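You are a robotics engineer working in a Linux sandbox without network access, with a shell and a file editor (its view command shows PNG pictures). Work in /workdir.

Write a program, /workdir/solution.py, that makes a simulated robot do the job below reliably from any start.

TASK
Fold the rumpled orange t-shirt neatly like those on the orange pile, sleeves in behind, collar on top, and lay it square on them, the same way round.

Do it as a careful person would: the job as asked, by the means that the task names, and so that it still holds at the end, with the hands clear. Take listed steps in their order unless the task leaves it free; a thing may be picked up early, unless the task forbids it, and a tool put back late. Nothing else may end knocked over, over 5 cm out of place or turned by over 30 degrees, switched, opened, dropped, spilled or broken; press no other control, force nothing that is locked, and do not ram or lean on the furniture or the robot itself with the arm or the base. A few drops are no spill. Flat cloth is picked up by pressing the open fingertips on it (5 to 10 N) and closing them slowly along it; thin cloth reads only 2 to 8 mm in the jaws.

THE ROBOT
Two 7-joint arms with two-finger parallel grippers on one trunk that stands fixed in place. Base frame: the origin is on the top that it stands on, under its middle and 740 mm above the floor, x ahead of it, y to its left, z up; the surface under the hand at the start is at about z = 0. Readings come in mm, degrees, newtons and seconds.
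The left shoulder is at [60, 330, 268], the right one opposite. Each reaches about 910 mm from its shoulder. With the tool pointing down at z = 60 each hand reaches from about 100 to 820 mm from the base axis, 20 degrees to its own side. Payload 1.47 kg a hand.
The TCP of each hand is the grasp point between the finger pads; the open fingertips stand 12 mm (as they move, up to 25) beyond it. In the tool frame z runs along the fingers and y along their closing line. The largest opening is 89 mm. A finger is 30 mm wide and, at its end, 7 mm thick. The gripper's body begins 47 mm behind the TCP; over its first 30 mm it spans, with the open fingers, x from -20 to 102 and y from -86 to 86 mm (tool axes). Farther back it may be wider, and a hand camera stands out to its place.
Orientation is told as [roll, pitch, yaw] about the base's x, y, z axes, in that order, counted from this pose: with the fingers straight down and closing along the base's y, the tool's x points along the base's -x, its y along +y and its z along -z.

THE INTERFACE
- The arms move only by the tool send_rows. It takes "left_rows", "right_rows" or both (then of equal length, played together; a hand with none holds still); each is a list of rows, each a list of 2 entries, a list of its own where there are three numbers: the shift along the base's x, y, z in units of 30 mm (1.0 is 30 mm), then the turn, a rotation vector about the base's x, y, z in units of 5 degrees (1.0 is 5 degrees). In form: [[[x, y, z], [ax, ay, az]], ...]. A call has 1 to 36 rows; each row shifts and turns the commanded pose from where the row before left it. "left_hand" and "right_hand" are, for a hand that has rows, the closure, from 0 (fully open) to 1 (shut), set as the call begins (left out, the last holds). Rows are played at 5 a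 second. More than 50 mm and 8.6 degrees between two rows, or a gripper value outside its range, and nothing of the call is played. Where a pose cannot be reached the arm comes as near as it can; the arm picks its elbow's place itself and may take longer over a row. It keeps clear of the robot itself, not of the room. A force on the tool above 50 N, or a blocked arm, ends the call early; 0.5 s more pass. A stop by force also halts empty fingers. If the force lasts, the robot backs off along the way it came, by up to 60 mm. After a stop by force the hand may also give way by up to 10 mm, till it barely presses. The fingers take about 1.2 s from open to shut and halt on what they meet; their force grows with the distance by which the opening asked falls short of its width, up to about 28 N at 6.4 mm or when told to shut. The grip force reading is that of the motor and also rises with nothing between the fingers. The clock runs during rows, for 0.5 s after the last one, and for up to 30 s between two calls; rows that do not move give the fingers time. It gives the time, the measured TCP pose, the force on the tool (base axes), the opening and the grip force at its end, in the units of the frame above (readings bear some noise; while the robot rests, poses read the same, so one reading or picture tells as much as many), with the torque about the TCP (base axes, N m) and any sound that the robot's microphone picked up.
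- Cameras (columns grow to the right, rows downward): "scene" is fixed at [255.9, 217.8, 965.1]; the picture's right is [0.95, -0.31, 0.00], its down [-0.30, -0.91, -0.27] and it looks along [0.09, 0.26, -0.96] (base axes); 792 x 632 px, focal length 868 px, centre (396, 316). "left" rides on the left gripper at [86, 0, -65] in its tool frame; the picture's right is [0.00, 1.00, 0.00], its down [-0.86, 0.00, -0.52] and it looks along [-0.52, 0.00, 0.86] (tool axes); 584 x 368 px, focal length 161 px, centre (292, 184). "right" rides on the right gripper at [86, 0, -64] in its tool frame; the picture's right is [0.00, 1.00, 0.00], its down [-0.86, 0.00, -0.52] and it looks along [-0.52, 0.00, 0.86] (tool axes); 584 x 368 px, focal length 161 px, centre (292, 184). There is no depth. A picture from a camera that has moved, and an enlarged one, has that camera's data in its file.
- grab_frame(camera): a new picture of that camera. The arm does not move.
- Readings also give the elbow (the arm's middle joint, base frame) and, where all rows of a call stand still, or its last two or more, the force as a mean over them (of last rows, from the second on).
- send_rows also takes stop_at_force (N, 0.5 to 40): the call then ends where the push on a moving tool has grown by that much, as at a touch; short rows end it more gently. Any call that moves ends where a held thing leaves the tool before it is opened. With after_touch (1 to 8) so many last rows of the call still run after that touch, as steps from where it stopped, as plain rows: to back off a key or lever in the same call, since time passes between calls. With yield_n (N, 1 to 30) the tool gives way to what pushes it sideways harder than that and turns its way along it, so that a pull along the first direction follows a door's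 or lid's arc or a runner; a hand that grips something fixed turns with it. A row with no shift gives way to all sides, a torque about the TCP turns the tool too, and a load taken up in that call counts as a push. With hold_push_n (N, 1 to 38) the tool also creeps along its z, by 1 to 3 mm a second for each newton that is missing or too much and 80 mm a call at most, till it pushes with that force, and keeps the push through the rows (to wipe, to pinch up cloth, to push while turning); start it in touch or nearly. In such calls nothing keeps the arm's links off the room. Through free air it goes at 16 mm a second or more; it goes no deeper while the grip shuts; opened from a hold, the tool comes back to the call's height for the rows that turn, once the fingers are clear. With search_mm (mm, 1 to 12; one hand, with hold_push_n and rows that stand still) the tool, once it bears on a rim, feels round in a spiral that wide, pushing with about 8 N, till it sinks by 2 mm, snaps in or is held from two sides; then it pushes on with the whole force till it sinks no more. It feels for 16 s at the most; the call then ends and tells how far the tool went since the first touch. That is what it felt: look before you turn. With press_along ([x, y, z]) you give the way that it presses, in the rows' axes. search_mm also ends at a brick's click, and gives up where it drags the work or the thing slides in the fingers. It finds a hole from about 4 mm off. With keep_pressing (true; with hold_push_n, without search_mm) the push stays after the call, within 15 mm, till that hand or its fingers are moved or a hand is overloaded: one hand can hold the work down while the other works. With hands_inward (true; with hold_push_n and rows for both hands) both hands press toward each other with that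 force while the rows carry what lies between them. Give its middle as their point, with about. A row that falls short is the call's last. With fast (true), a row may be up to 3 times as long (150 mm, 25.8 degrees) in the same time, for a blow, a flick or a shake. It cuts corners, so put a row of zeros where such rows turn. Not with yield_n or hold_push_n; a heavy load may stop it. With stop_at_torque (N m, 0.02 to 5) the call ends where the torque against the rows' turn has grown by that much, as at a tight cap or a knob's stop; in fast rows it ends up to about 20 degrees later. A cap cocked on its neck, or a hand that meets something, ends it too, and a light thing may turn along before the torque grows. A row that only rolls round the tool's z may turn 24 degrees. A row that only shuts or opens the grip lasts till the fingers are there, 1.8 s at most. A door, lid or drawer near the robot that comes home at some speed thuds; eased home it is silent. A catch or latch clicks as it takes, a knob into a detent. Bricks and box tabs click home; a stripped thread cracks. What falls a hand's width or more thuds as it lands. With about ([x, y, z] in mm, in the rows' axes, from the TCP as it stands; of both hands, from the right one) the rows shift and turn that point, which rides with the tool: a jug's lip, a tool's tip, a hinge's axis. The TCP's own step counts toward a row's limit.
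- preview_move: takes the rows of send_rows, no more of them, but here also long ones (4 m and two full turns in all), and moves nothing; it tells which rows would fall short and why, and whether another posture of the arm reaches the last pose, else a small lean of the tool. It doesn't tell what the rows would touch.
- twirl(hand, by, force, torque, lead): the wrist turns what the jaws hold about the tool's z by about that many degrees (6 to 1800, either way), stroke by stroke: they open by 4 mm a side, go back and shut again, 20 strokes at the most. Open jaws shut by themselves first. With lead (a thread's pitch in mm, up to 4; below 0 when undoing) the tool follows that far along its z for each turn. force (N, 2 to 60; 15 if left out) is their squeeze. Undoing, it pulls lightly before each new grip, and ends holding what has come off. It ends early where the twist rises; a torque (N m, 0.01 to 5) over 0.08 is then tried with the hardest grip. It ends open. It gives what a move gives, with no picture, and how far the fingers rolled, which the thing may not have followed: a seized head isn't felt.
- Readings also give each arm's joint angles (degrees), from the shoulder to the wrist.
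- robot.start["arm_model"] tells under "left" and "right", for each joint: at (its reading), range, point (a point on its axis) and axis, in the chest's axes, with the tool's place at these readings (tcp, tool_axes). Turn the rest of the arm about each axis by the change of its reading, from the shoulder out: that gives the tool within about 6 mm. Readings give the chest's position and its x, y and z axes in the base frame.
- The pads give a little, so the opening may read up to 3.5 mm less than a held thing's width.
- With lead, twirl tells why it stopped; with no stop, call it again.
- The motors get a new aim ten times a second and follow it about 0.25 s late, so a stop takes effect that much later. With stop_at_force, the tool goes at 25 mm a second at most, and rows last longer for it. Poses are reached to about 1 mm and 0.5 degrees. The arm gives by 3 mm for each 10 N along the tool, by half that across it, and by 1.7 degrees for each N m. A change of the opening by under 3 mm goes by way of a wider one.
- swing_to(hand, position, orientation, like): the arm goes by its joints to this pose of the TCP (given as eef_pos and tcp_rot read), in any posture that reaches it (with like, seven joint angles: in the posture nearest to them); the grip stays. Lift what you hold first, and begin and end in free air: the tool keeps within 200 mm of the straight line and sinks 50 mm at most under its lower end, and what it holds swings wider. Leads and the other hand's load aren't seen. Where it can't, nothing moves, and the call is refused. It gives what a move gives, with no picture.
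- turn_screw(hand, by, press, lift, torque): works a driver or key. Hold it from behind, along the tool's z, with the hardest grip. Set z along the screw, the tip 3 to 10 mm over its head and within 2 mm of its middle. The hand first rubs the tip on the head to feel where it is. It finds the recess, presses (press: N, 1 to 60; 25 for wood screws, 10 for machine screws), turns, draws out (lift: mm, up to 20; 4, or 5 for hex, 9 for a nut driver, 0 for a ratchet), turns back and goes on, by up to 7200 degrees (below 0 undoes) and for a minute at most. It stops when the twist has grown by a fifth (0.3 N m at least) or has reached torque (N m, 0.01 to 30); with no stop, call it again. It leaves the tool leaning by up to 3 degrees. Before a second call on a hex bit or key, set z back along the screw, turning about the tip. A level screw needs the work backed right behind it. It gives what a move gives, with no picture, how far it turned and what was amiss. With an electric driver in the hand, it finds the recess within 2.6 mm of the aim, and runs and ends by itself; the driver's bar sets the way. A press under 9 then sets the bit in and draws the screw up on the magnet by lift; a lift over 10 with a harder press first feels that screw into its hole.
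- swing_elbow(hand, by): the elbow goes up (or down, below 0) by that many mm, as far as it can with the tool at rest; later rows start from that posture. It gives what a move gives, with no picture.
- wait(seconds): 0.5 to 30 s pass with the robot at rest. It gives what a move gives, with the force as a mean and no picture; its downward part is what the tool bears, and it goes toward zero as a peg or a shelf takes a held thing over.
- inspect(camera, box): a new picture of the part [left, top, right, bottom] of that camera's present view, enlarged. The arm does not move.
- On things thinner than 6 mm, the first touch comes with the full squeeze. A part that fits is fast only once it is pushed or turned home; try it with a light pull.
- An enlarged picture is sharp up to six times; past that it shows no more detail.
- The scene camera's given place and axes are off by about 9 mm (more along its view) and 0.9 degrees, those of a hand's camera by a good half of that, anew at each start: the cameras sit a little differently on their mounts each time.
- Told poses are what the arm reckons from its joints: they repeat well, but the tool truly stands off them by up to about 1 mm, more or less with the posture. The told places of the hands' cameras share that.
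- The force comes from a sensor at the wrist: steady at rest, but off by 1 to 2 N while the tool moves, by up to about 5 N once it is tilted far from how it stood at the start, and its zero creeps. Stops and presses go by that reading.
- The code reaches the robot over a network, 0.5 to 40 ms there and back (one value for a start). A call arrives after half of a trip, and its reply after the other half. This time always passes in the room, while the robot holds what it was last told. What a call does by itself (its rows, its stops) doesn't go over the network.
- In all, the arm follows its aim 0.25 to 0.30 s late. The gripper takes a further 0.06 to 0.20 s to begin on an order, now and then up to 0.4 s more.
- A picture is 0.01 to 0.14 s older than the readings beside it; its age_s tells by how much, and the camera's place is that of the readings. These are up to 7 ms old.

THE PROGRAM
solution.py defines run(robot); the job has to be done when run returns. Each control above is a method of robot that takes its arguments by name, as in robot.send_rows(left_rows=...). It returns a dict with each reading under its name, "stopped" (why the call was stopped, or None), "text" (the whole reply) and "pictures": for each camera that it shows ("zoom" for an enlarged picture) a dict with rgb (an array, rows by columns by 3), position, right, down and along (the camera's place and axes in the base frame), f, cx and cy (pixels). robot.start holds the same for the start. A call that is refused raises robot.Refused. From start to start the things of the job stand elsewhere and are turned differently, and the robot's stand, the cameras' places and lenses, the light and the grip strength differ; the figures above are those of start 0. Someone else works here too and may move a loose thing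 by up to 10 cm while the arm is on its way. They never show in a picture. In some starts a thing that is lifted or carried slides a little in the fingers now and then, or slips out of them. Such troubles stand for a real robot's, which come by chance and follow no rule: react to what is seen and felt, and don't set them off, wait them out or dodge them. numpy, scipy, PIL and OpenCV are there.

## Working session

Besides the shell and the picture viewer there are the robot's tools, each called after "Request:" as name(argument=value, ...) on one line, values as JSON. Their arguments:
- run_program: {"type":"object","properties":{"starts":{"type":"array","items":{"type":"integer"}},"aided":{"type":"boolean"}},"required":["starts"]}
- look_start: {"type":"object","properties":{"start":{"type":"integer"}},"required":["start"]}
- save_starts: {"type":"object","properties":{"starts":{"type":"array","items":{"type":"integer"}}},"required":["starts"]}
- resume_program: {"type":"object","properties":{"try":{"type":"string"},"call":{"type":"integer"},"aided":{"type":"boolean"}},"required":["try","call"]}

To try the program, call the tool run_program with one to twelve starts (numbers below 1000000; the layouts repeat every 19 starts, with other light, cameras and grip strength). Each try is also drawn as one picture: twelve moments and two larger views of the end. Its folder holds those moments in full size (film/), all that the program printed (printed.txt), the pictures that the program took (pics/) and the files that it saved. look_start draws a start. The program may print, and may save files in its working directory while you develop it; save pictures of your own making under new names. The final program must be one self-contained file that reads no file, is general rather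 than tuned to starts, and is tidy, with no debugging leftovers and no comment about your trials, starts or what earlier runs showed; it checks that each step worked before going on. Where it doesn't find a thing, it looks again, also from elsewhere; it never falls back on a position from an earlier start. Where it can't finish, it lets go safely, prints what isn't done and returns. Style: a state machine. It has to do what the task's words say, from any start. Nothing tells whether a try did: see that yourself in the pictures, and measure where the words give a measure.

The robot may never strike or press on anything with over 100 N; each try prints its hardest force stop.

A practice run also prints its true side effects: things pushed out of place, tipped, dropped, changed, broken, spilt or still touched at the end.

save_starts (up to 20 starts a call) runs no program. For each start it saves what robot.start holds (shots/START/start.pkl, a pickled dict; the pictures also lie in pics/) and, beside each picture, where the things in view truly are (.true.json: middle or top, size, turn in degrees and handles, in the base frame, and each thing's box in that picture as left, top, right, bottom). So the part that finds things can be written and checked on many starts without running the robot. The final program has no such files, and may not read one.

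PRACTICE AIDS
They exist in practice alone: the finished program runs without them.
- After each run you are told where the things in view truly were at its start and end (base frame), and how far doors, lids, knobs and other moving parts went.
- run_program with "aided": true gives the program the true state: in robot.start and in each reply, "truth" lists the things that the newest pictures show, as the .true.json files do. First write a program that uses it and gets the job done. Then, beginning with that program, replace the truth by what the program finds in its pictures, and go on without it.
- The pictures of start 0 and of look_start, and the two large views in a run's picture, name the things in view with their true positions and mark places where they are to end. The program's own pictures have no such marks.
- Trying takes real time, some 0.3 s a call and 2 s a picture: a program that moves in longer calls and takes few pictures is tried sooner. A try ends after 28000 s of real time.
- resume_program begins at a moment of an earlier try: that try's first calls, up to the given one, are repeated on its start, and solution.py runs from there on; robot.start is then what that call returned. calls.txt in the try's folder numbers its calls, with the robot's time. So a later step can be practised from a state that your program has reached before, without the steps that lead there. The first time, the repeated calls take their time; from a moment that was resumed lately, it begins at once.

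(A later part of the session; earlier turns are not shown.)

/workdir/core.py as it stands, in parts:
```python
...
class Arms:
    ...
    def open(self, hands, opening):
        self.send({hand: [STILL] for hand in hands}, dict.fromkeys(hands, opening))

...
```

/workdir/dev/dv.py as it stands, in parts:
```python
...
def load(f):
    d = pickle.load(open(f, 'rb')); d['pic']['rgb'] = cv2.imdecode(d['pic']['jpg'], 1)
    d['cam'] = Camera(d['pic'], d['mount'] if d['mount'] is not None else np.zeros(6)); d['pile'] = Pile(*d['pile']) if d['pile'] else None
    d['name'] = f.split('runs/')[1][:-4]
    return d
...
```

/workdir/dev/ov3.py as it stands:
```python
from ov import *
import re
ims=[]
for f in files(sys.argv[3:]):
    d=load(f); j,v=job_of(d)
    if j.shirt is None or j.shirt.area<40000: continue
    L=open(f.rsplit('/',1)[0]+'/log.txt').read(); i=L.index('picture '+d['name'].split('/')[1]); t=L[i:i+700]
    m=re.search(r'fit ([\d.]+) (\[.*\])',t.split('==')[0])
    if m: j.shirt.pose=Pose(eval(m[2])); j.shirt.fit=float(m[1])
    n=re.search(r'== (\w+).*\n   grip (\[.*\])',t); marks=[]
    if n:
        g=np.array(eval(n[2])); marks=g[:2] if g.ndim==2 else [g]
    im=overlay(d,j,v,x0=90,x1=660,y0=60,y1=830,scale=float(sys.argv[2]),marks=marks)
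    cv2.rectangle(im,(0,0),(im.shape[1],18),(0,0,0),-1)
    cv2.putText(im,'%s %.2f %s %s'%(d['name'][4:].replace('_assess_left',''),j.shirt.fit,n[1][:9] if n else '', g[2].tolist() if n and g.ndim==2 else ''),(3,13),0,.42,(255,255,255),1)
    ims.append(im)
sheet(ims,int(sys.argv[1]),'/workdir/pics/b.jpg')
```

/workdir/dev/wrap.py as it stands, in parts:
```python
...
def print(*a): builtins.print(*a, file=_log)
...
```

View /workdir/pics/b.jpg

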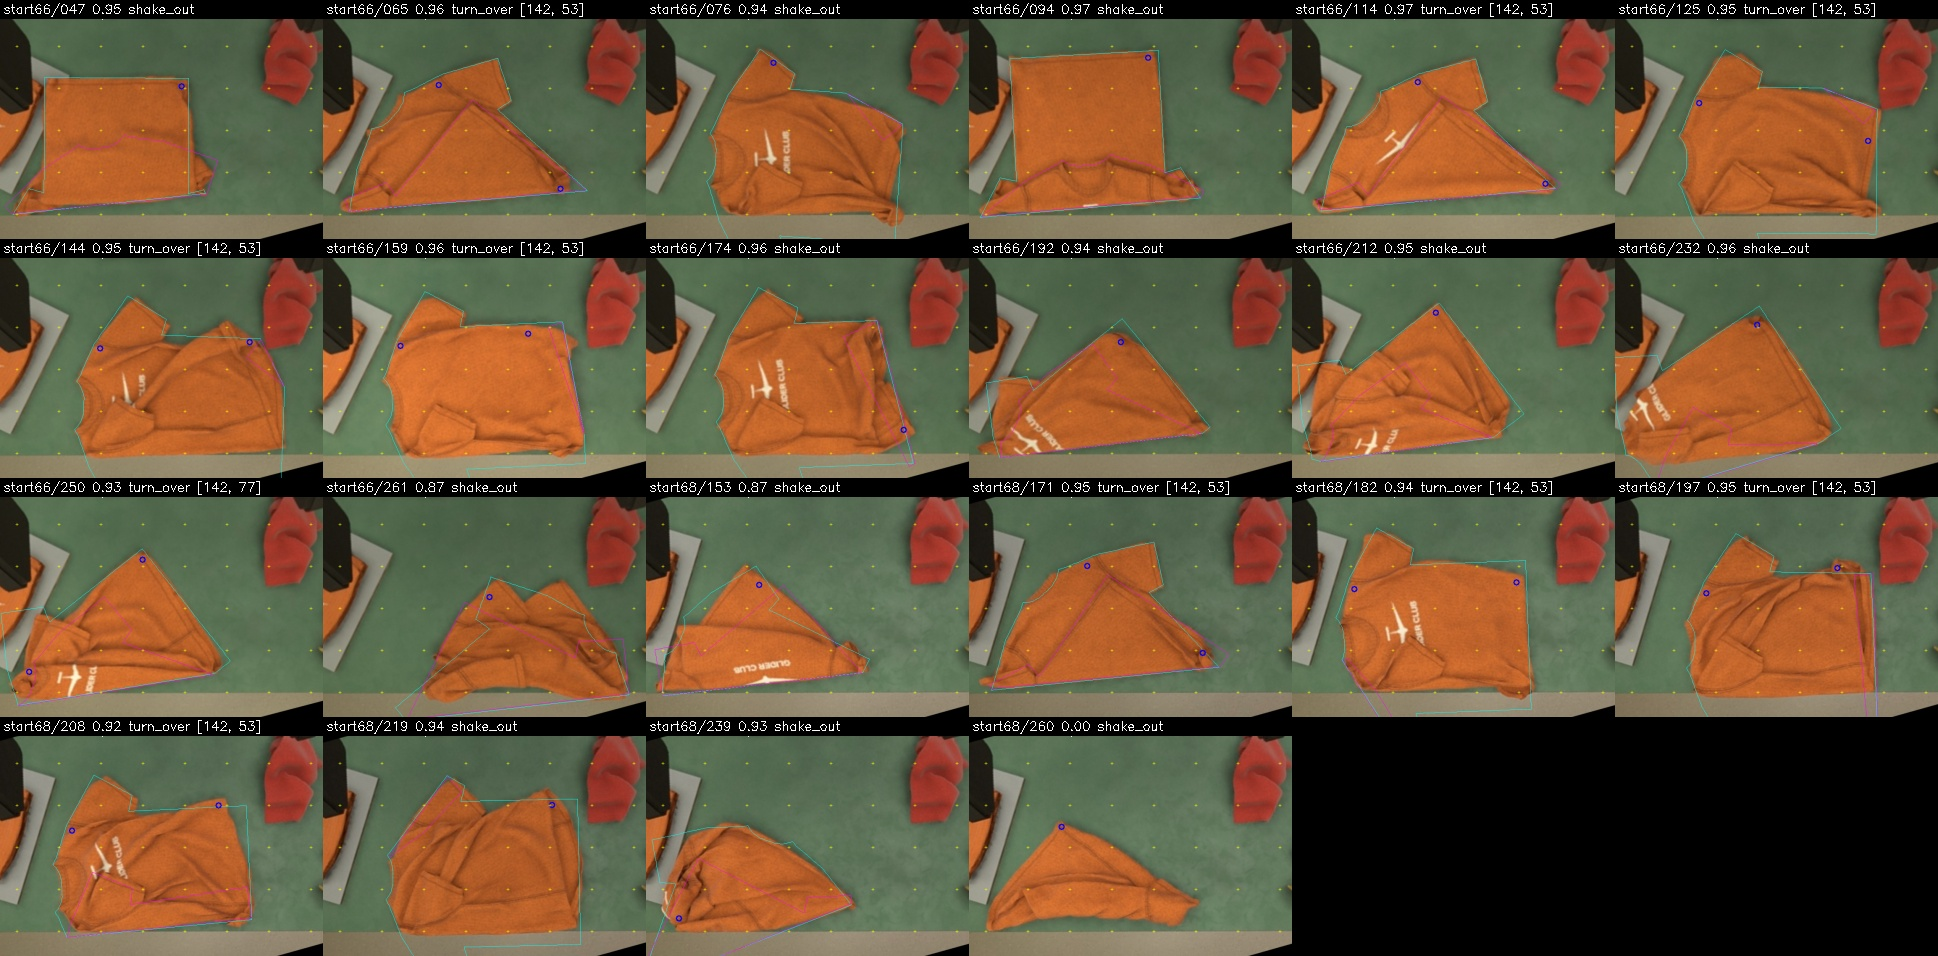

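```bash
cd /workdir/dev; python3 ov3.py 3 0.8 '045_start68/1[789]*assess_left' '045_start68/2[01]*assess_left' '045_start66/076*assess_left' '045_start66/1[2457]*assess_left' '045_start62/2*assess_left'; sed -n '/after call 182/,/after call 219/p' ../runs/045_start68/log.txt | cut -c1-170
```

```text
== turn_over (after call 182)
   grip [[354, 208], [338, 594], [142, 53], [164, 468]] 92
#183 2806r 432.5s | L [409, 534, 435] F[0.4, 0.2, -0.1] w37.7 ex-3 | R [372, 65, 276] F[0.1, -0.3, 0.3] w38.0 ex53 
#184 2807r 433.4s swing right [53, -237, 551] [67, -253, 556] 
#185 2807r 434.4s | L [392, 553, 357] F[0.4, 0.1, -0.3] w37.7 ex0 | R [369, 100, 238] F[0.4, -0.2, -0.1] w38.0 ex50 
#186 2808r 435.8s swing right [51, -198, 535] [97, -243, 550] 
#187 2811r 438.3s | L [338, 594, 32] F[-0.1, 0.4, -0.1] w37.7 ex126 | R [354, 208, 32] F[0.2, 0.0, -0.1] w38.0 ex114 
#188 2820r 439.9s | L [340, 595, 27] F[0.4, -1.0, 5.1] w38.0 ex131 | R [355, 210, 26] F[-0.6, -1.5, 6.3] w38.5 ex113 hold_push_n
#189 2855r 445.4s | L [340, 596, 28] F[0.6, 0.1, 6.8] w4.7 ex130 | R [355, 210, 27] F[-0.4, -1.3, 6.0] w3.9 ex114 hold_push_n
#190 2880r 449.5s | L [185, 626, 473] F[0.2, 0.1, -0.5] w4.4 ex27 | R [200, 258, 474] F[-0.1, 0.6, 0.9] w3.6 ex83 
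#191 2892r 451.8s | L [185, 653, 473] F[0.2, -1.6, -0.6] w4.4 ex41 | R [201, 231, 474] F[-0.4, 2.0, 1.1] w3.6 ex80 stop_at_force
#192 2919r 456.7s | L [572, 662, 36] F[-0.2, -0.4, 0.2] w4.4 ex255 | R [586, 248, 38] F[0.3, 0.3, 0.8] w3.6 ex222 
#193 2925r 457.9s | L [571, 662, 36] F[0.2, 0.2, -0.3] w23.7 ex253 | R [585, 248, 38] F[-0.3, 0.2, 0.9] w23.7 ex222 
#194 2931r 459.4s | L [593, 664, 117] F[0.0, 0.4, 0.1] w23.7 ex245 | R [607, 247, 118] F[-0.1, -0.3, 1.2] w23.7 ex224 
== assess (after call 194)
#195 2934r 462.6s | L [439, 500, 588] F[0.4, 0.6, -0.6] w88.9 ex45 | R [380, -12, 351] F[0.1, -0.4, 0.6] w88.4 ex88 
#196 picture 196_assess_right
#197 picture 197_assess_left
   area 137320 ink 0 fit 0.953 [488.73, 455.8, -0.97, 93.01, 224.3, 0.01, 0.0]
== turn_over (after call 197)
   grip [[364, 277], [304, 589], [142, 53], [164, 468]] 101
#198 2945r 468.2s | L [304, 588, 33] F[0.0, 0.1, -0.1] w38.0 ex104 | R [364, 281, 34] F[0.2, 0.1, 0.4] w38.0 ex126 
#199 2953r 469.8s | L [305, 589, 29] F[0.4, -0.2, 4.9] w38.5 ex108 | R [365, 283, 27] F[0.2, -1.4, 5.8] w38.5 ex126 hold_push_n
#200 2993r 475.4s | L [306, 590, 30] F[1.2, -0.4, 6.1] w4.4 ex108 | R [365, 283, 28] F[1.4, 0.0, 5.9] w4.4 ex127 hold_push_n
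#201 3011r 478.8s | L [186, 592, 473] F[-0.1, 0.1, -0.8] w4.4 ex20 | R [199, 290, 475] F[-0.1, 0.4, 1.1] w4.4 ex82 
#202 3024r 481.8s | L [184, 632, 473] F[-0.1, -0.8, -0.8] w4.4 ex38 | R [200, 249, 474] F[-0.1, 1.2, 1.1] w4.4 ex77 stop_at_force
#203 3056r 487.8s | L [573, 623, 35] F[0.2, -0.3, 1.1] w4.4 ex240 | R [585, 248, 38] F[-0.2, 0.0, 0.9] w3.9 ex222 
#204 3062r 488.9s | L [573, 623, 35] F[0.0, -0.1, -0.2] w24.4 ex240 | R [585, 248, 38] F[0.0, -0.4, 0.6] w23.9 ex222 
#205 3067r 490.3s | L [595, 623, 115] F[0.1, 0.0, -0.8] w24.4 ex233 | R [607, 246, 117] F[-0.1, -0.4, 0.6] w23.9 ex221 
== assess (after call 205)
#206 3070r 493.5s | L [439, 500, 590] F[0.1, 0.1, -0.4] w88.9 ex49 | R [381, -12, 351] F[0.1, -0.2, 0.8] w88.9 ex92 
#207 picture 207_assess_right
#208 picture 208_assess_left
   area 131321 ink 2012 fit 0.922 [487.7, 404.26, 2.77, 362.82, 110.51, 0.01, 0.04]
== turn_over (after call 208)
   grip [[360, 231], [300, 580], [142, 53], [164, 468]] 100
#209 3076r 498.0s | L [300, 579, 32] F[0.1, 0.2, 0.1] w37.7 ex101 | R [360, 232, 32] F[0.6, -0.1, 0.2] w37.7 ex116 
#210 3083r 499.6s | L [302, 580, 28] F[0.4, -0.8, 5.4] w38.0 ex104 | R [360, 234, 27] F[-0.4, -1.3, 5.8] w38.0 ex115 hold_push_n
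#211 3114r 505.2s | L [302, 582, 28] F[0.2, 1.0, 6.9] w3.9 ex104 | R [362, 235, 27] F[1.2, -0.2, 6.3] w4.4 ex115 hold_push_n
#212 3131r 508.5s | L [186, 610, 473] F[-0.1, -0.2, -1.0] w3.9 ex40 | R [198, 273, 475] F[0.0, 0.5, 0.9] w3.9 ex85 
#213 3142r 511.3s | L [185, 645, 472] F[0.1, -1.3, -0.3] w3.9 ex52 | R [199, 238, 474] F[-0.4, 1.5, 0.8] w3.9 ex80 stop_at_force
#214 3166r 516.3s | L [573, 648, 36] F[-0.4, -0.2, 0.2] w3.9 ex236 | R [586, 248, 38] F[0.3, -0.7, 0.7] w3.9 ex222 
#215 3172r 517.7s | L [573, 648, 36] F[0.3, 0.2, -0.2] w23.9 ex236 | R [586, 248, 38] F[-0.2, -0.2, 0.8] w23.9 ex222 
#216 3177r 519.2s | L [594, 648, 116] F[0.1, 0.0, -0.3] w23.9 ex230 | R [607, 247, 118] F[-0.1, -0.4, 0.8] w23.9 ex220 
== assess (after call 216)
#217 3179r 522.3s | L [439, 500, 590] F[0.5, 0.3, 0.0] w88.9 ex56 | R [382, -13, 351] F[0.4, 0.0, 0.7] w88.9 ex94 
#218 picture 218_assess_right
#219 picture 219_assess_left
   area 139223 ink 0 fit 0.943 [463.29, 421.45, 1.24, 231.22, 201.74, 0.02, 0.05]
== shake_out (after call 219)
```

View /workdir/pics/b.jpg

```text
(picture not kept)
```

```bash
cd /workdir/runs; sed -n 225,362p 045_start61/log.txt | cut -c1-150 | grep -v picture; head -c 900 045_start61/calls.txt; python3 - <<'E'
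import pickle
m=pickle.load(open('/workdir/shots/0/start.pkl','rb'))['arm_model']
for h in m: print(h, m[h]['axis'], m[h]['point'])
for s in range(19):
    d=pickle.load(open('/workdir/shots/%d/start.pkl'%s,'rb')); print(d['left_joint angles'], d['right_joint angles'])
E
```

```text
#176 2479r 392.2s | L [374, 193, 108] F[-0.3, -0.8, 0.1] w6.9 ex30 | R [218, 97, 109] F[0.2, 0.0, 0.7] w2.7 ex87 
#177 2489r 393.4s | L [374, 193, 108] F[-0.2, -0.1, -0.2] w23.7 ex31 | R [218, 97, 109] F[-0.2, 0.0, 0.3] w24.0 ex87 
#178 2500r 395.1s | L [357, 229, 188] F[-0.7, -0.4, 0.0] w23.7 ex-51 | R [202, 134, 189] F[-0.5, -0.3, -0.2] w24.0 ex70 
== check (after call 178)
#179 2502r 396.6s | L [401, 330, 352] F[0.1, -0.2, 0.1] w23.7 ex-21 
#180 2505r 400.0s | L [439, 500, 590] F[-0.4, -0.6, -0.2] w88.8 ex45 | R [346, 24, 353] F[-0.4, -0.4, 0.5] w88.5 ex70 
   score 0.98 shift [ 2. 15.] turn 4.5 body [119. 106.] reach [124. 123.] ends [119. 137.] tuft [ 95. 123.]
check: it lies off the pile and it is too wide and something sticks out
#182 2508r 403.7s | L [379, 414, 103] F[-0.3, -0.1, -0.4] w88.8 ex-14 
#184 2510r 405.6s | L [380, 403, 274] F[-0.1, 0.1, -0.2] w88.8 ex-47 
#185 2512r 407.8s | L [440, 500, 590] F[-0.4, -0.2, 0.1] w88.8 ex43 | R [346, 25, 353] F[-0.4, -0.6, 0.4] w88.5 ex71 
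== take_from_pile (after call 185)
#187 2515r 411.6s | R [380, -331, 323] F[-0.5, -0.3, 0.3] w88.5 ex-45 
== shake_out (after call 187)
   grip [215, 95, 71] 29
#188 2517r 414.2s | L [286, 228, 328] F[0.0, -0.8, 0.1] w38.4 ex-58 
#189 2518r 415.2s swing left [-59, 286, 537] [-57, 324, 542] 
#190 2519r 416.2s | L [258, 175, 276] F[-0.2, -0.5, 0.1] w38.4 ex-65 
#191 2519r 417.0s swing left [-65, 325, 538] [-65, 325, 538] 
#192 2520r 418.1s | L [227, 122, 224] F[0.0, -0.5, 0.2] w38.4 ex-74 
#193 2521r 419.1s swing left [-75, 328, 533] [-59, 358, 539] 
#194 2521r 420.0s | L [209, 92, 167] F[0.1, -0.3, 0.2] w38.4 ex-72 
#195 2522r 421.0s swing left [-72, 360, 533] [-51, 382, 539] 
#196 2523r 421.9s | L [215, 95, 135] F[-0.1, -0.3, 0.0] w38.4 ex-58 
#197 2525r 422.6s | L [214, 96, 103] F[-0.2, -0.2, -0.3] w38.4 ex-39 
#198 2535r 424.2s | L [215, 95, 92] F[-0.5, -0.3, 0.6] w38.4 ex-30 hold_push_n
#199 2557r 426.5s | L [215, 94, 83] F[-0.2, -1.4, 4.8] w5.1 ex-23 hold_push_n
#200 2611r 432.9s | L [407, 262, 633] F[-0.3, -0.3, -0.6] w4.8 ex35 
#201 2645r 438.1s | L [440, 731, 181] F[-0.2, -0.8, -0.3] w4.5 ex200 
#202 2671r 441.6s | R [402, 119, 327] F[-0.4, -0.1, 0.2] w88.5 ex82 
#204 2696r 445.2s | L [440, 741, 74] F[-0.1, -0.2, 0.7] w4.5 ex242 | R [380, -328, 323] F[-0.3, -0.1, 0.1] w88.5 ex-46 
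#205 2704r 446.5s | L [440, 741, 73] F[-0.3, -0.7, 0.1] w39.6 ex242 
#206 2712r 447.9s | L [440, 763, 154] F[0.4, -0.5, 0.3] w39.6 ex223 
#207 2715r 450.4s | L [474, 390, 223] F[-0.3, 0.0, -0.2] w39.6 ex61 
== shake_out (after call 207)
   grip [477, 386, 0] -67
#208 2719r 453.6s | L [477, 387, 31] F[-0.6, -0.3, 0.1] w29.7 ex179 
#209 2728r 455.1s | L [478, 388, 27] F[-1.3, -0.1, 5.3] w29.7 ex182 hold_push_n
#210 2742r 457.2s | L [479, 388, 27] F[0.4, -0.3, 5.9] w3.9 ex182 hold_push_n
#211 2782r 463.0s | L [405, 260, 633] F[-0.2, -0.3, -1.0] w3.9 ex41 
#212 2815r 468.7s | L [440, 730, 181] F[-0.2, -0.6, -0.4] w3.9 ex219 
#213 2836r 472.2s | R [400, 119, 326] F[-0.4, -0.4, 0.1] w88.5 ex83 
== spread (after call 214)
   grip [347, 367, 0] 81
#215 2861r 475.8s | R [347, 371, 35] F[-0.1, -0.5, 0.6] w38.1 ex216 
#216 2873r 477.4s | R [348, 372, 32] F[-0.3, -1.5, 5.7] w38.1 ex216 hold_push_n
#217 2887r 479.1s | R [349, 373, 32] F[0.8, -1.2, 6.2] w4.5 ex215 hold_push_n
#218 2910r 481.8s | L [243, 602, 343] F[-0.3, -0.9, -0.3] w3.6 ex-65 | R [240, 220, 331] F[-0.2, 0.4, 0.0] w4.5 ex166 
#219 2917r 482.9s swing left [-65, 372, 535] [-34, 323, 550] 
#220 2931r 485.1s | L [161, 549, 450] F[-0.2, -0.9, -0.1] w3.6 ex-56 | R [194, 157, 446] F[0.0, 0.0, -0.5] w4.5 ex136 
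#221 2952r 488.5s | L [157, 597, 450] F[-0.2, -1.3, -0.3] w3.6 ex-37 | R [199, 109, 446] F[-0.4, 0.8, -0.2] w4.5 ex102 stop_at_force
#222 2990r 493.8s | L [532, 617, 36] F[-0.4, -1.0, 0.2] w3.6 ex244 | R [575, 143, 36] F[-0.3, 0.3, 1.2] w4.5 ex286 
#223 2997r 495.0s | L [532, 617, 36] F[-0.4, -0.6, 0.1] w23.7 ex244 | R [575, 143, 35] F[-0.1, -0.2, 0.5] w24.3 ex285 
#224 3005r 496.5s | L [553, 619, 116] F[-0.2, -1.0, -0.1] w23.7 ex227 | R [597, 146, 117] F[-0.4, 0.1, 0.4] w24.3 ex281 
== assess (after call 224)
#225 3007r 500.2s | L [441, 500, 589] F[-0.5, -0.7, -0.3] w88.8 ex38 | R [348, 35, 352] F[-0.5, -0.1, 0.5] w88.8 ex67 
   area 81354 ink 0 fit 0.855 [546.57, 328.48, 325.99, 46.02, 35.03, 0.19, 0.03]
== shake_out (after call 227)
   grip [317, 346, 0] -17
#228 3014r 504.9s | L [313, 347, 32] F[-0.1, -0.6, 0.2] w30.0 ex41 
#229 3021r 506.4s | L [315, 347, 27] F[-1.5, 0.2, 6.0] w30.3 ex50 hold_push_n
#230 3048r 512.0s | L [316, 347, 27] F[-0.8, -1.0, 5.2] w2.7 ex51 hold_push_n
#231 3071r 516.5s | L [406, 248, 634] F[-0.3, -0.6, -0.8] w2.7 ex35 
#232 3100r 521.6s | L [439, 719, 180] F[-0.4, 0.1, -0.2] w2.7 ex177 
#233 3118r 524.1s | R [400, 121, 327] F[-0.2, -0.5, 0.1] w88.8 ex77 
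== spread (after call 234)
   grip [489, 303, 0] 83
#235 3140r 526.9s | R [489, 303, 34] F[-0.9, -0.1, 0.3] w38.4 ex288 
#236 3151r 528.4s | R [490, 304, 30] F[-0.9, -1.6, 6.3] w38.7 ex289 hold_push_n
#237 3169r 530.8s | R [491, 304, 31] F[0.3, -0.8, 5.9] w3.3 ex289 hold_push_n
#238 3196r 534.6s | L [160, 562, 451] F[-0.5, -1.0, -0.3] w2.7 ex-46 | R [196, 127, 446] F[-0.1, -0.2, -0.3] w3.3 ex140 
#239 3206r 536.4s | L [158, 577, 451] F[-0.3, -1.5, -0.4] w2.7 ex-39 | R [197, 111, 445] F[-0.3, 0.6, 0.0] w3.3 ex124 stop_at_force
#240 3240r 541.8s | L [534, 587, 35] F[-0.3, -0.5, 0.1] w2.7 ex233 | R [575, 134, 36] F[-0.3, -0.1, 0.1] w3.3 ex299 
#241 3246r 542.9s | L [534, 587, 35] F[-0.4, -0.5, -0.3] w23.7 ex233 | R [575, 134, 36] F[-0.3, -0.1, 0.4] w24.0 ex299 
#242 3255r 545.0s | L [556, 588, 115] F[-0.5, -0.7, -0.2] w23.7 ex215 | R [598, 140, 118] F[-0.3, -0.2, 0.5] w24.0 ex298 
== assess (after call 242)
#243 3258r 548.0s | L [438, 500, 590] F[-0.5, -0.9, -0.1] w88.8 ex41 | R [347, 25, 352] F[-0.3, -0.1, 0.1] w88.8 ex35 
   area 141360 ink 0 fit 0.973 [447.07, 360.08, 96.91, 267.49, 111.42, -0.01, -0.0]
== shake_out (after call 245)
   grip [182, 497, 0] 144
#246 3267r 556.6s | L [186, 495, 34] F[-0.4, -0.8, 0.5] w30.3 ex89 
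#247 3273r 558.1s | L [187, 496, 29] F[-1.6, -0.2, 6.9] w30.9 ex95 hold_push_n
#248 3283r 560.3s | L [188, 495, 30] F[-0.6, -2.9, 9.6] w3.3 ex93 hold_push_n
#249 3295r 562.5s | L [190, 483, 61] F[0.0, -1.1, 0.2] w3.3 ex149 
#250 3303r 564.2s | L [187, 487, 68] F[-0.6, -0.7, -0.2] w3.3 ex-117 
#251 3307r 565.0s swing left [-117, 346, 506] [-118, 345, 506] 
shake_out: the left elbow would come too near the wall
== recover (after call 251)
#252 3312r 566.3s | L [187, 488, 68] F[-0.1, -1.1, 0.0] w45.3 ex-117 | R [347, 25, 352] F[-0.2, -0.4, 0.1] w44.4 ex36 
#253 3312r 567.2s swing left [-117, 345, 507] [-117, 345, 507] 
#254 3313r 569.0s | L [188, 482, 77] F[-0.3, -0.8, 0.0] w45.3 ex-38 | R [347, 25, 352] F[0.0, -0.3, 0.0] w44.4 ex36 
#255 3315r 571.3s | L [194, 471, 149] F[-0.6, -0.9, 0.4] w45.3 ex57 | R [347, 25, 352] F[-0.2, -0.2, 0.4] w44.4 ex36 
== assess (after call 255)
#256 3316r 573.0s | L [233, 473, 227] F[-0.1, -0.8, 0.3] w88.5 ex-79 | R [347, 25, 352] F[-0.3, -0.1, -0.1] w88.8 ex36 
#257 3316r 573.8s swing left [-80, 392, 524] [-80, 392, 523] 
   area 141360 ink 0 fit 0.973 [447.07, 360.08, 96.91, 267.49, 111.42, -0.01, -0.0]
assess: the left elbow would come too near the wall
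== recover (after call 257)
#258 3318r 575.3s | L [233, 473, 228] F[-0.2, -0.7, 0.2] w45.3 ex-81 | R [347, 25, 352] F[-0.3, -0.2, 0.0] w45.3 ex36 
#259 3318r 576.1s | L [233, 473, 227] F[-0.4, -0.8, -0.1] w45.3 ex-81 | R [347, 25, 352] F[-0.2, -0.2, 0.1] w45.3 ex36 
== assess (after call 259)
#260 3321r 579.9s | L [266, 471, 275] F[-0.4, -1.0, 0.1] w88.5 ex86 | R [347, 25, 352] F[-0.6, 0.0, 0.1] w88.8 ex35 
#261 3321r 581.2s swing left [86, 489, 519] [37, 437, 545] 
#262 3322r 582.4s | L [269, 474, 282] F[-0.3, -0.9, 0.3] w88.5 ex-13 | R [347, 25, 352] F[-0.2, -0.4, 0.1] w88.8 ex35 
#263 3323r 583.4s swing left [-13, 527, 479] [-62, 478, 496] 
   area 141360 ink 0 fit 0.973 [447.07, 360.08, 96.91, 267.49, 111.42, -0.01, -0.0]
assess: the left elbow would come too near the wall
== recover (after call 263)
#264 3324r 585.0s | L [269, 473, 282] F[-0.5, -0.7, 0.1] w45.3 ex-62 | R [347, 25, 352] F[-0.1, -0.2, 0.1] w45.3 ex35 
#265 3325r 587.3s | L [267, 470, 259] F[-0.4, -1.1, 0.4] w45.3 ex109 | R [347, 25, 352] F[-0.4, -0.2, 0.3] w45.3 ex35 
== assess (after call 265)
#266 3325r 588.2s swing left [109, 81, 423] [109, 82, 425] 
#267 3326r 589.6s | L [284, 474, 288] F[0.1, -0.8, 0.3] w88.8 ex48 | R [347, 25, 352] F[-0.5, -0.4, 0.6] w88.5 ex35 
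#268 3327r 590.5s swing left [49, 34, 299] [49, 34, 299] 
#269 3327r 591.2s | L [284, 474, 288] F[-0.4, -1.0, 0.1] w88.8 ex48 | R [347, 25, 352] F[-0.4, -0.1, 0.6] w88.5 ex35 
     ! left hand out of reach, approached as far as the arm can: row 1 (row 1: the arm would meet the robot's body; short by 18.0 mm and 5.0 degrees)
#270 3328r 592.1s swing left [49, 34, 299] [49, 34, 299] 
#271 3328r 592.8s | L [284, 474, 288] F[-0.3, -0.4, 0.5] w88.8 ex48 | R [347, 25, 352] F[-0.3, -0.1, 0.6] w88.5 ex35 
     ! left hand out of reach, approached as far as the arm can: row 1 (row 1: the arm would meet the robot's body; short by 19.0 mm and 5.0 degrees)
#272 3329r 593.6s swing left [49, 34, 299] [49, 34, 299] 
#273 3329r 594.4s | L [284, 474, 290] F[-0.6, -0.9, 0.4] w88.8 ex47 | R [347, 25, 352] F[-0.3, -0.2, 0.5] w88.5 ex35 
     ! left hand out of reach, approached as far as the arm can: row 1 (row 1: the arm would meet the robot's body; short by 18.0 mm and 4.0 degrees)
#274 3330r 595.2s swing left [48, 34, 299] [48, 34, 299] 
#275 3330r 596.2s | L [287, 476, 296] F[-0.2, -0.6, 0.2] w88.8 ex-16 | R [347, 25, 352] F[-0.3, -0.4, 0.2] w88.5 ex35 
#276 3331r 597.4s swing left [-17, 85, 418] [93, 164, 513] 
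#277 3332r 598.8s | L [289, 477, 300] F[-0.2, -0.9, 0.5] w88.8 ex118 | R [347, 25, 352] F[-0.2, -0.4, 0.5] w88.5 ex35 
     ! left hand out of reach, approached as far as the arm can: row 2 (row 2: joint 4 at its end (1 is at the shoulder); short by 4.0 mm and 7.0 degr
#278 3333r 600.0s swing left [118, 383, 555] [116, 381, 556] 
1 4.9 s send_rows
2 6.1 s send_rows
3 6.1 s grab_frame
4 7.5 s send_rows
5 7.5 s inspect
6 9.2 s send_rows
7 9.2 s inspect
8 14.7 s send_rows
9 14.7 s inspect
10 16.3 s send_rows
11 16.3 s inspect
12 19.5 s send_rows
13 19.5 s inspect
14 22.2 s send_rows
15 23.0 s swing_elbow
16 24.7 s send_rows
17 26.0 s swing_elbow
18 27.1 s send_rows
19 28.2 s swing_elbow
20 29.8 s send_rows
21 29.8 s inspect
22 31.6 s send_rows
23 31.6 s inspect
24 37.1 s send_rows
25 37.1 s inspect
26 38.8 s send_rows
27 38.8 s inspect
28 43.7 s send_rows
29 48.4 s send_rows
30 48.4 s inspect
31 48.5 s grab_frame
32 49.5 s send_rows
33 49.5 s inspect
34 49.7 s inspect
35 53.3 s send_rows
36 54.9 s send_rows
37 56.6 s send_rows
38 61.4 s send_rows
39 66.4 s send_rows
40 69.0 s send_rows
41 69.0 s inspect
42 72.6 s send_rows
43 73.9 s send_rows
44 75.4 s send_rows
45 78.3 s send_rows
46 81.8 s send_rows
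47 83.4 s sendleft [[0.0, 0.0, -1.0], [-0.6738, 0.7389, 0.0], [0.2348, 0.2141, -0.9482], [-0.5967, 0.8018, 0.0333], [-0.7951, -0.5963, 0.1105], [-0.6, 0.8, 0.0007], [0.0009, -0.0003, 1.0]] [[60.0, 330.0, 0.0], [60.0, 330.0, 0.0], [-8.8, 267.3, 277.9], [31.5, 296.6, 294.4], [312.2, 503.9, 333.6], [312.2, 503.9, 333.6], [372.9, 549.5, 236.5]]
right [[0.0, 0.0, 1.0], [-0.4974, 0.8675, 0.0], [0.144, 0.0825, 0.9861], [-0.6551, 0.7548, 0.0325], [0.7497, 0.6548, -0.096], [-0.6579, 0.7531, -0.0009], [0.0003, -0.0009, -1.0]] [[60.0, -330.0, 0.0], [60.0, -330.0, 0.0], [102.2, -305.8, 289.0], [141.1, -271.7, 280.4], [405.1, -44.4, 324.6], [405.1, -44.4, 324.6], [462.4, 5.5, 227.6]]
[-42.4, -18.5, 6.0, 114.8, 1.9, 83.7, 143.2] [29.8, 9.6, 11.3, 86.1, -1.9, 84.5, -138.8]
[-30.8, -28.7, 14.4, 132.9, 7.0, 75.1, 160.1] [40.8, 18.0, 6.0, 85.7, -1.8, 76.4, -133.1]
[-44.6, -33.1, 12.4, 121.8, 6.7, 90.8, 145.9] [44.0, 6.7, 6.9, 99.0, -0.8, 74.4, -128.9]
[-65.1, -22.9, 33.0, 129.0, 12.9, 71.0, 141.5] [47.9, 7.7, 3.2, 86.7, -0.4, 85.5, -128.9]
[-52.6, -24.3, 14.6, 124.9, 6.1, 78.8, 139.7] [44.0, 3.7, 4.9, 97.2, -0.3, 79.1, -131.1]
[-70.2, -21.5, 34.2, 111.1, 11.9, 87.0, 141.5] [34.8, 11.6, 7.2, 81.3, -1.5, 87.2, -138.0]
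[-36.2, -26.6, 13.8, 125.3, 6.2, 80.7, 155.1] [43.2, 1.8, 4.3, 102.5, -0.1, 75.7, -132.5]
[-48.4, -25.6, 13.6, 116.4, 5.9, 88.6, 143.6] [30.2, 9.9, 10.9, 83.0, -1.9, 87.2, -139.0]
[-46.5, -41.8, 18.1, 126.1, 12.0, 94.0, 148.1] [44.4, 4.2, 4.8, 101.1, -0.3, 74.7, -130.8]
[-55.5, -27.0, 15.7, 117.1, 7.0, 89.0, 138.4] [44.9, 4.2, 3.9, 90.8, -0.3, 85.0, -131.1]
[-39.0, -25.1, 8.2, 117.6, 3.5, 87.3, 148.3] [30.5, 10.1, 10.6, 82.8, -1.9, 87.2, -138.8]
[-37.7, -16.3, 16.5, 109.1, 4.7, 86.5, 158.0] [45.4, 6.8, 5.8, 95.6, -0.7, 77.5, -128.8]
[-56.6, -19.0, 29.8, 125.6, 9.8, 71.4, 148.6] [46.5, 8.0, 5.4, 93.8, -0.8, 78.2, -128.1]
[-73.3, -22.9, 44.3, 123.6, 16.5, 73.9, 144.0] [43.7, 2.9, 4.2, 92.3, -0.2, 84.8, -132.1]
[-35.4, -25.8, 10.0, 126.0, 4.4, 79.5, 152.9] [34.8, 11.9, 7.8, 88.0, -1.6, 80.2, -137.3]
[-46.8, -27.3, 16.3, 120.0, 7.2, 86.4, 147.3] [41.7, 1.1, 5.0, 92.8, -0.1, 86.0, -133.4]
[-27.7, -17.0, 6.1, 118.6, 1.8, 78.2, 157.7] [48.0, 7.9, 3.2, 86.5, -0.4, 85.6, -128.9]
[-61.5, -19.0, 24.9, 110.9, 8.0, 86.5, 141.9] [45.8, 5.8, 4.4, 92.1, -0.5, 82.0, -129.8]
[-61.0, -24.7, 27.3, 124.2, 11.3, 78.3, 141.8] [44.6, 4.8, 4.7, 91.4, -0.4, 83.8, -130.6]
```

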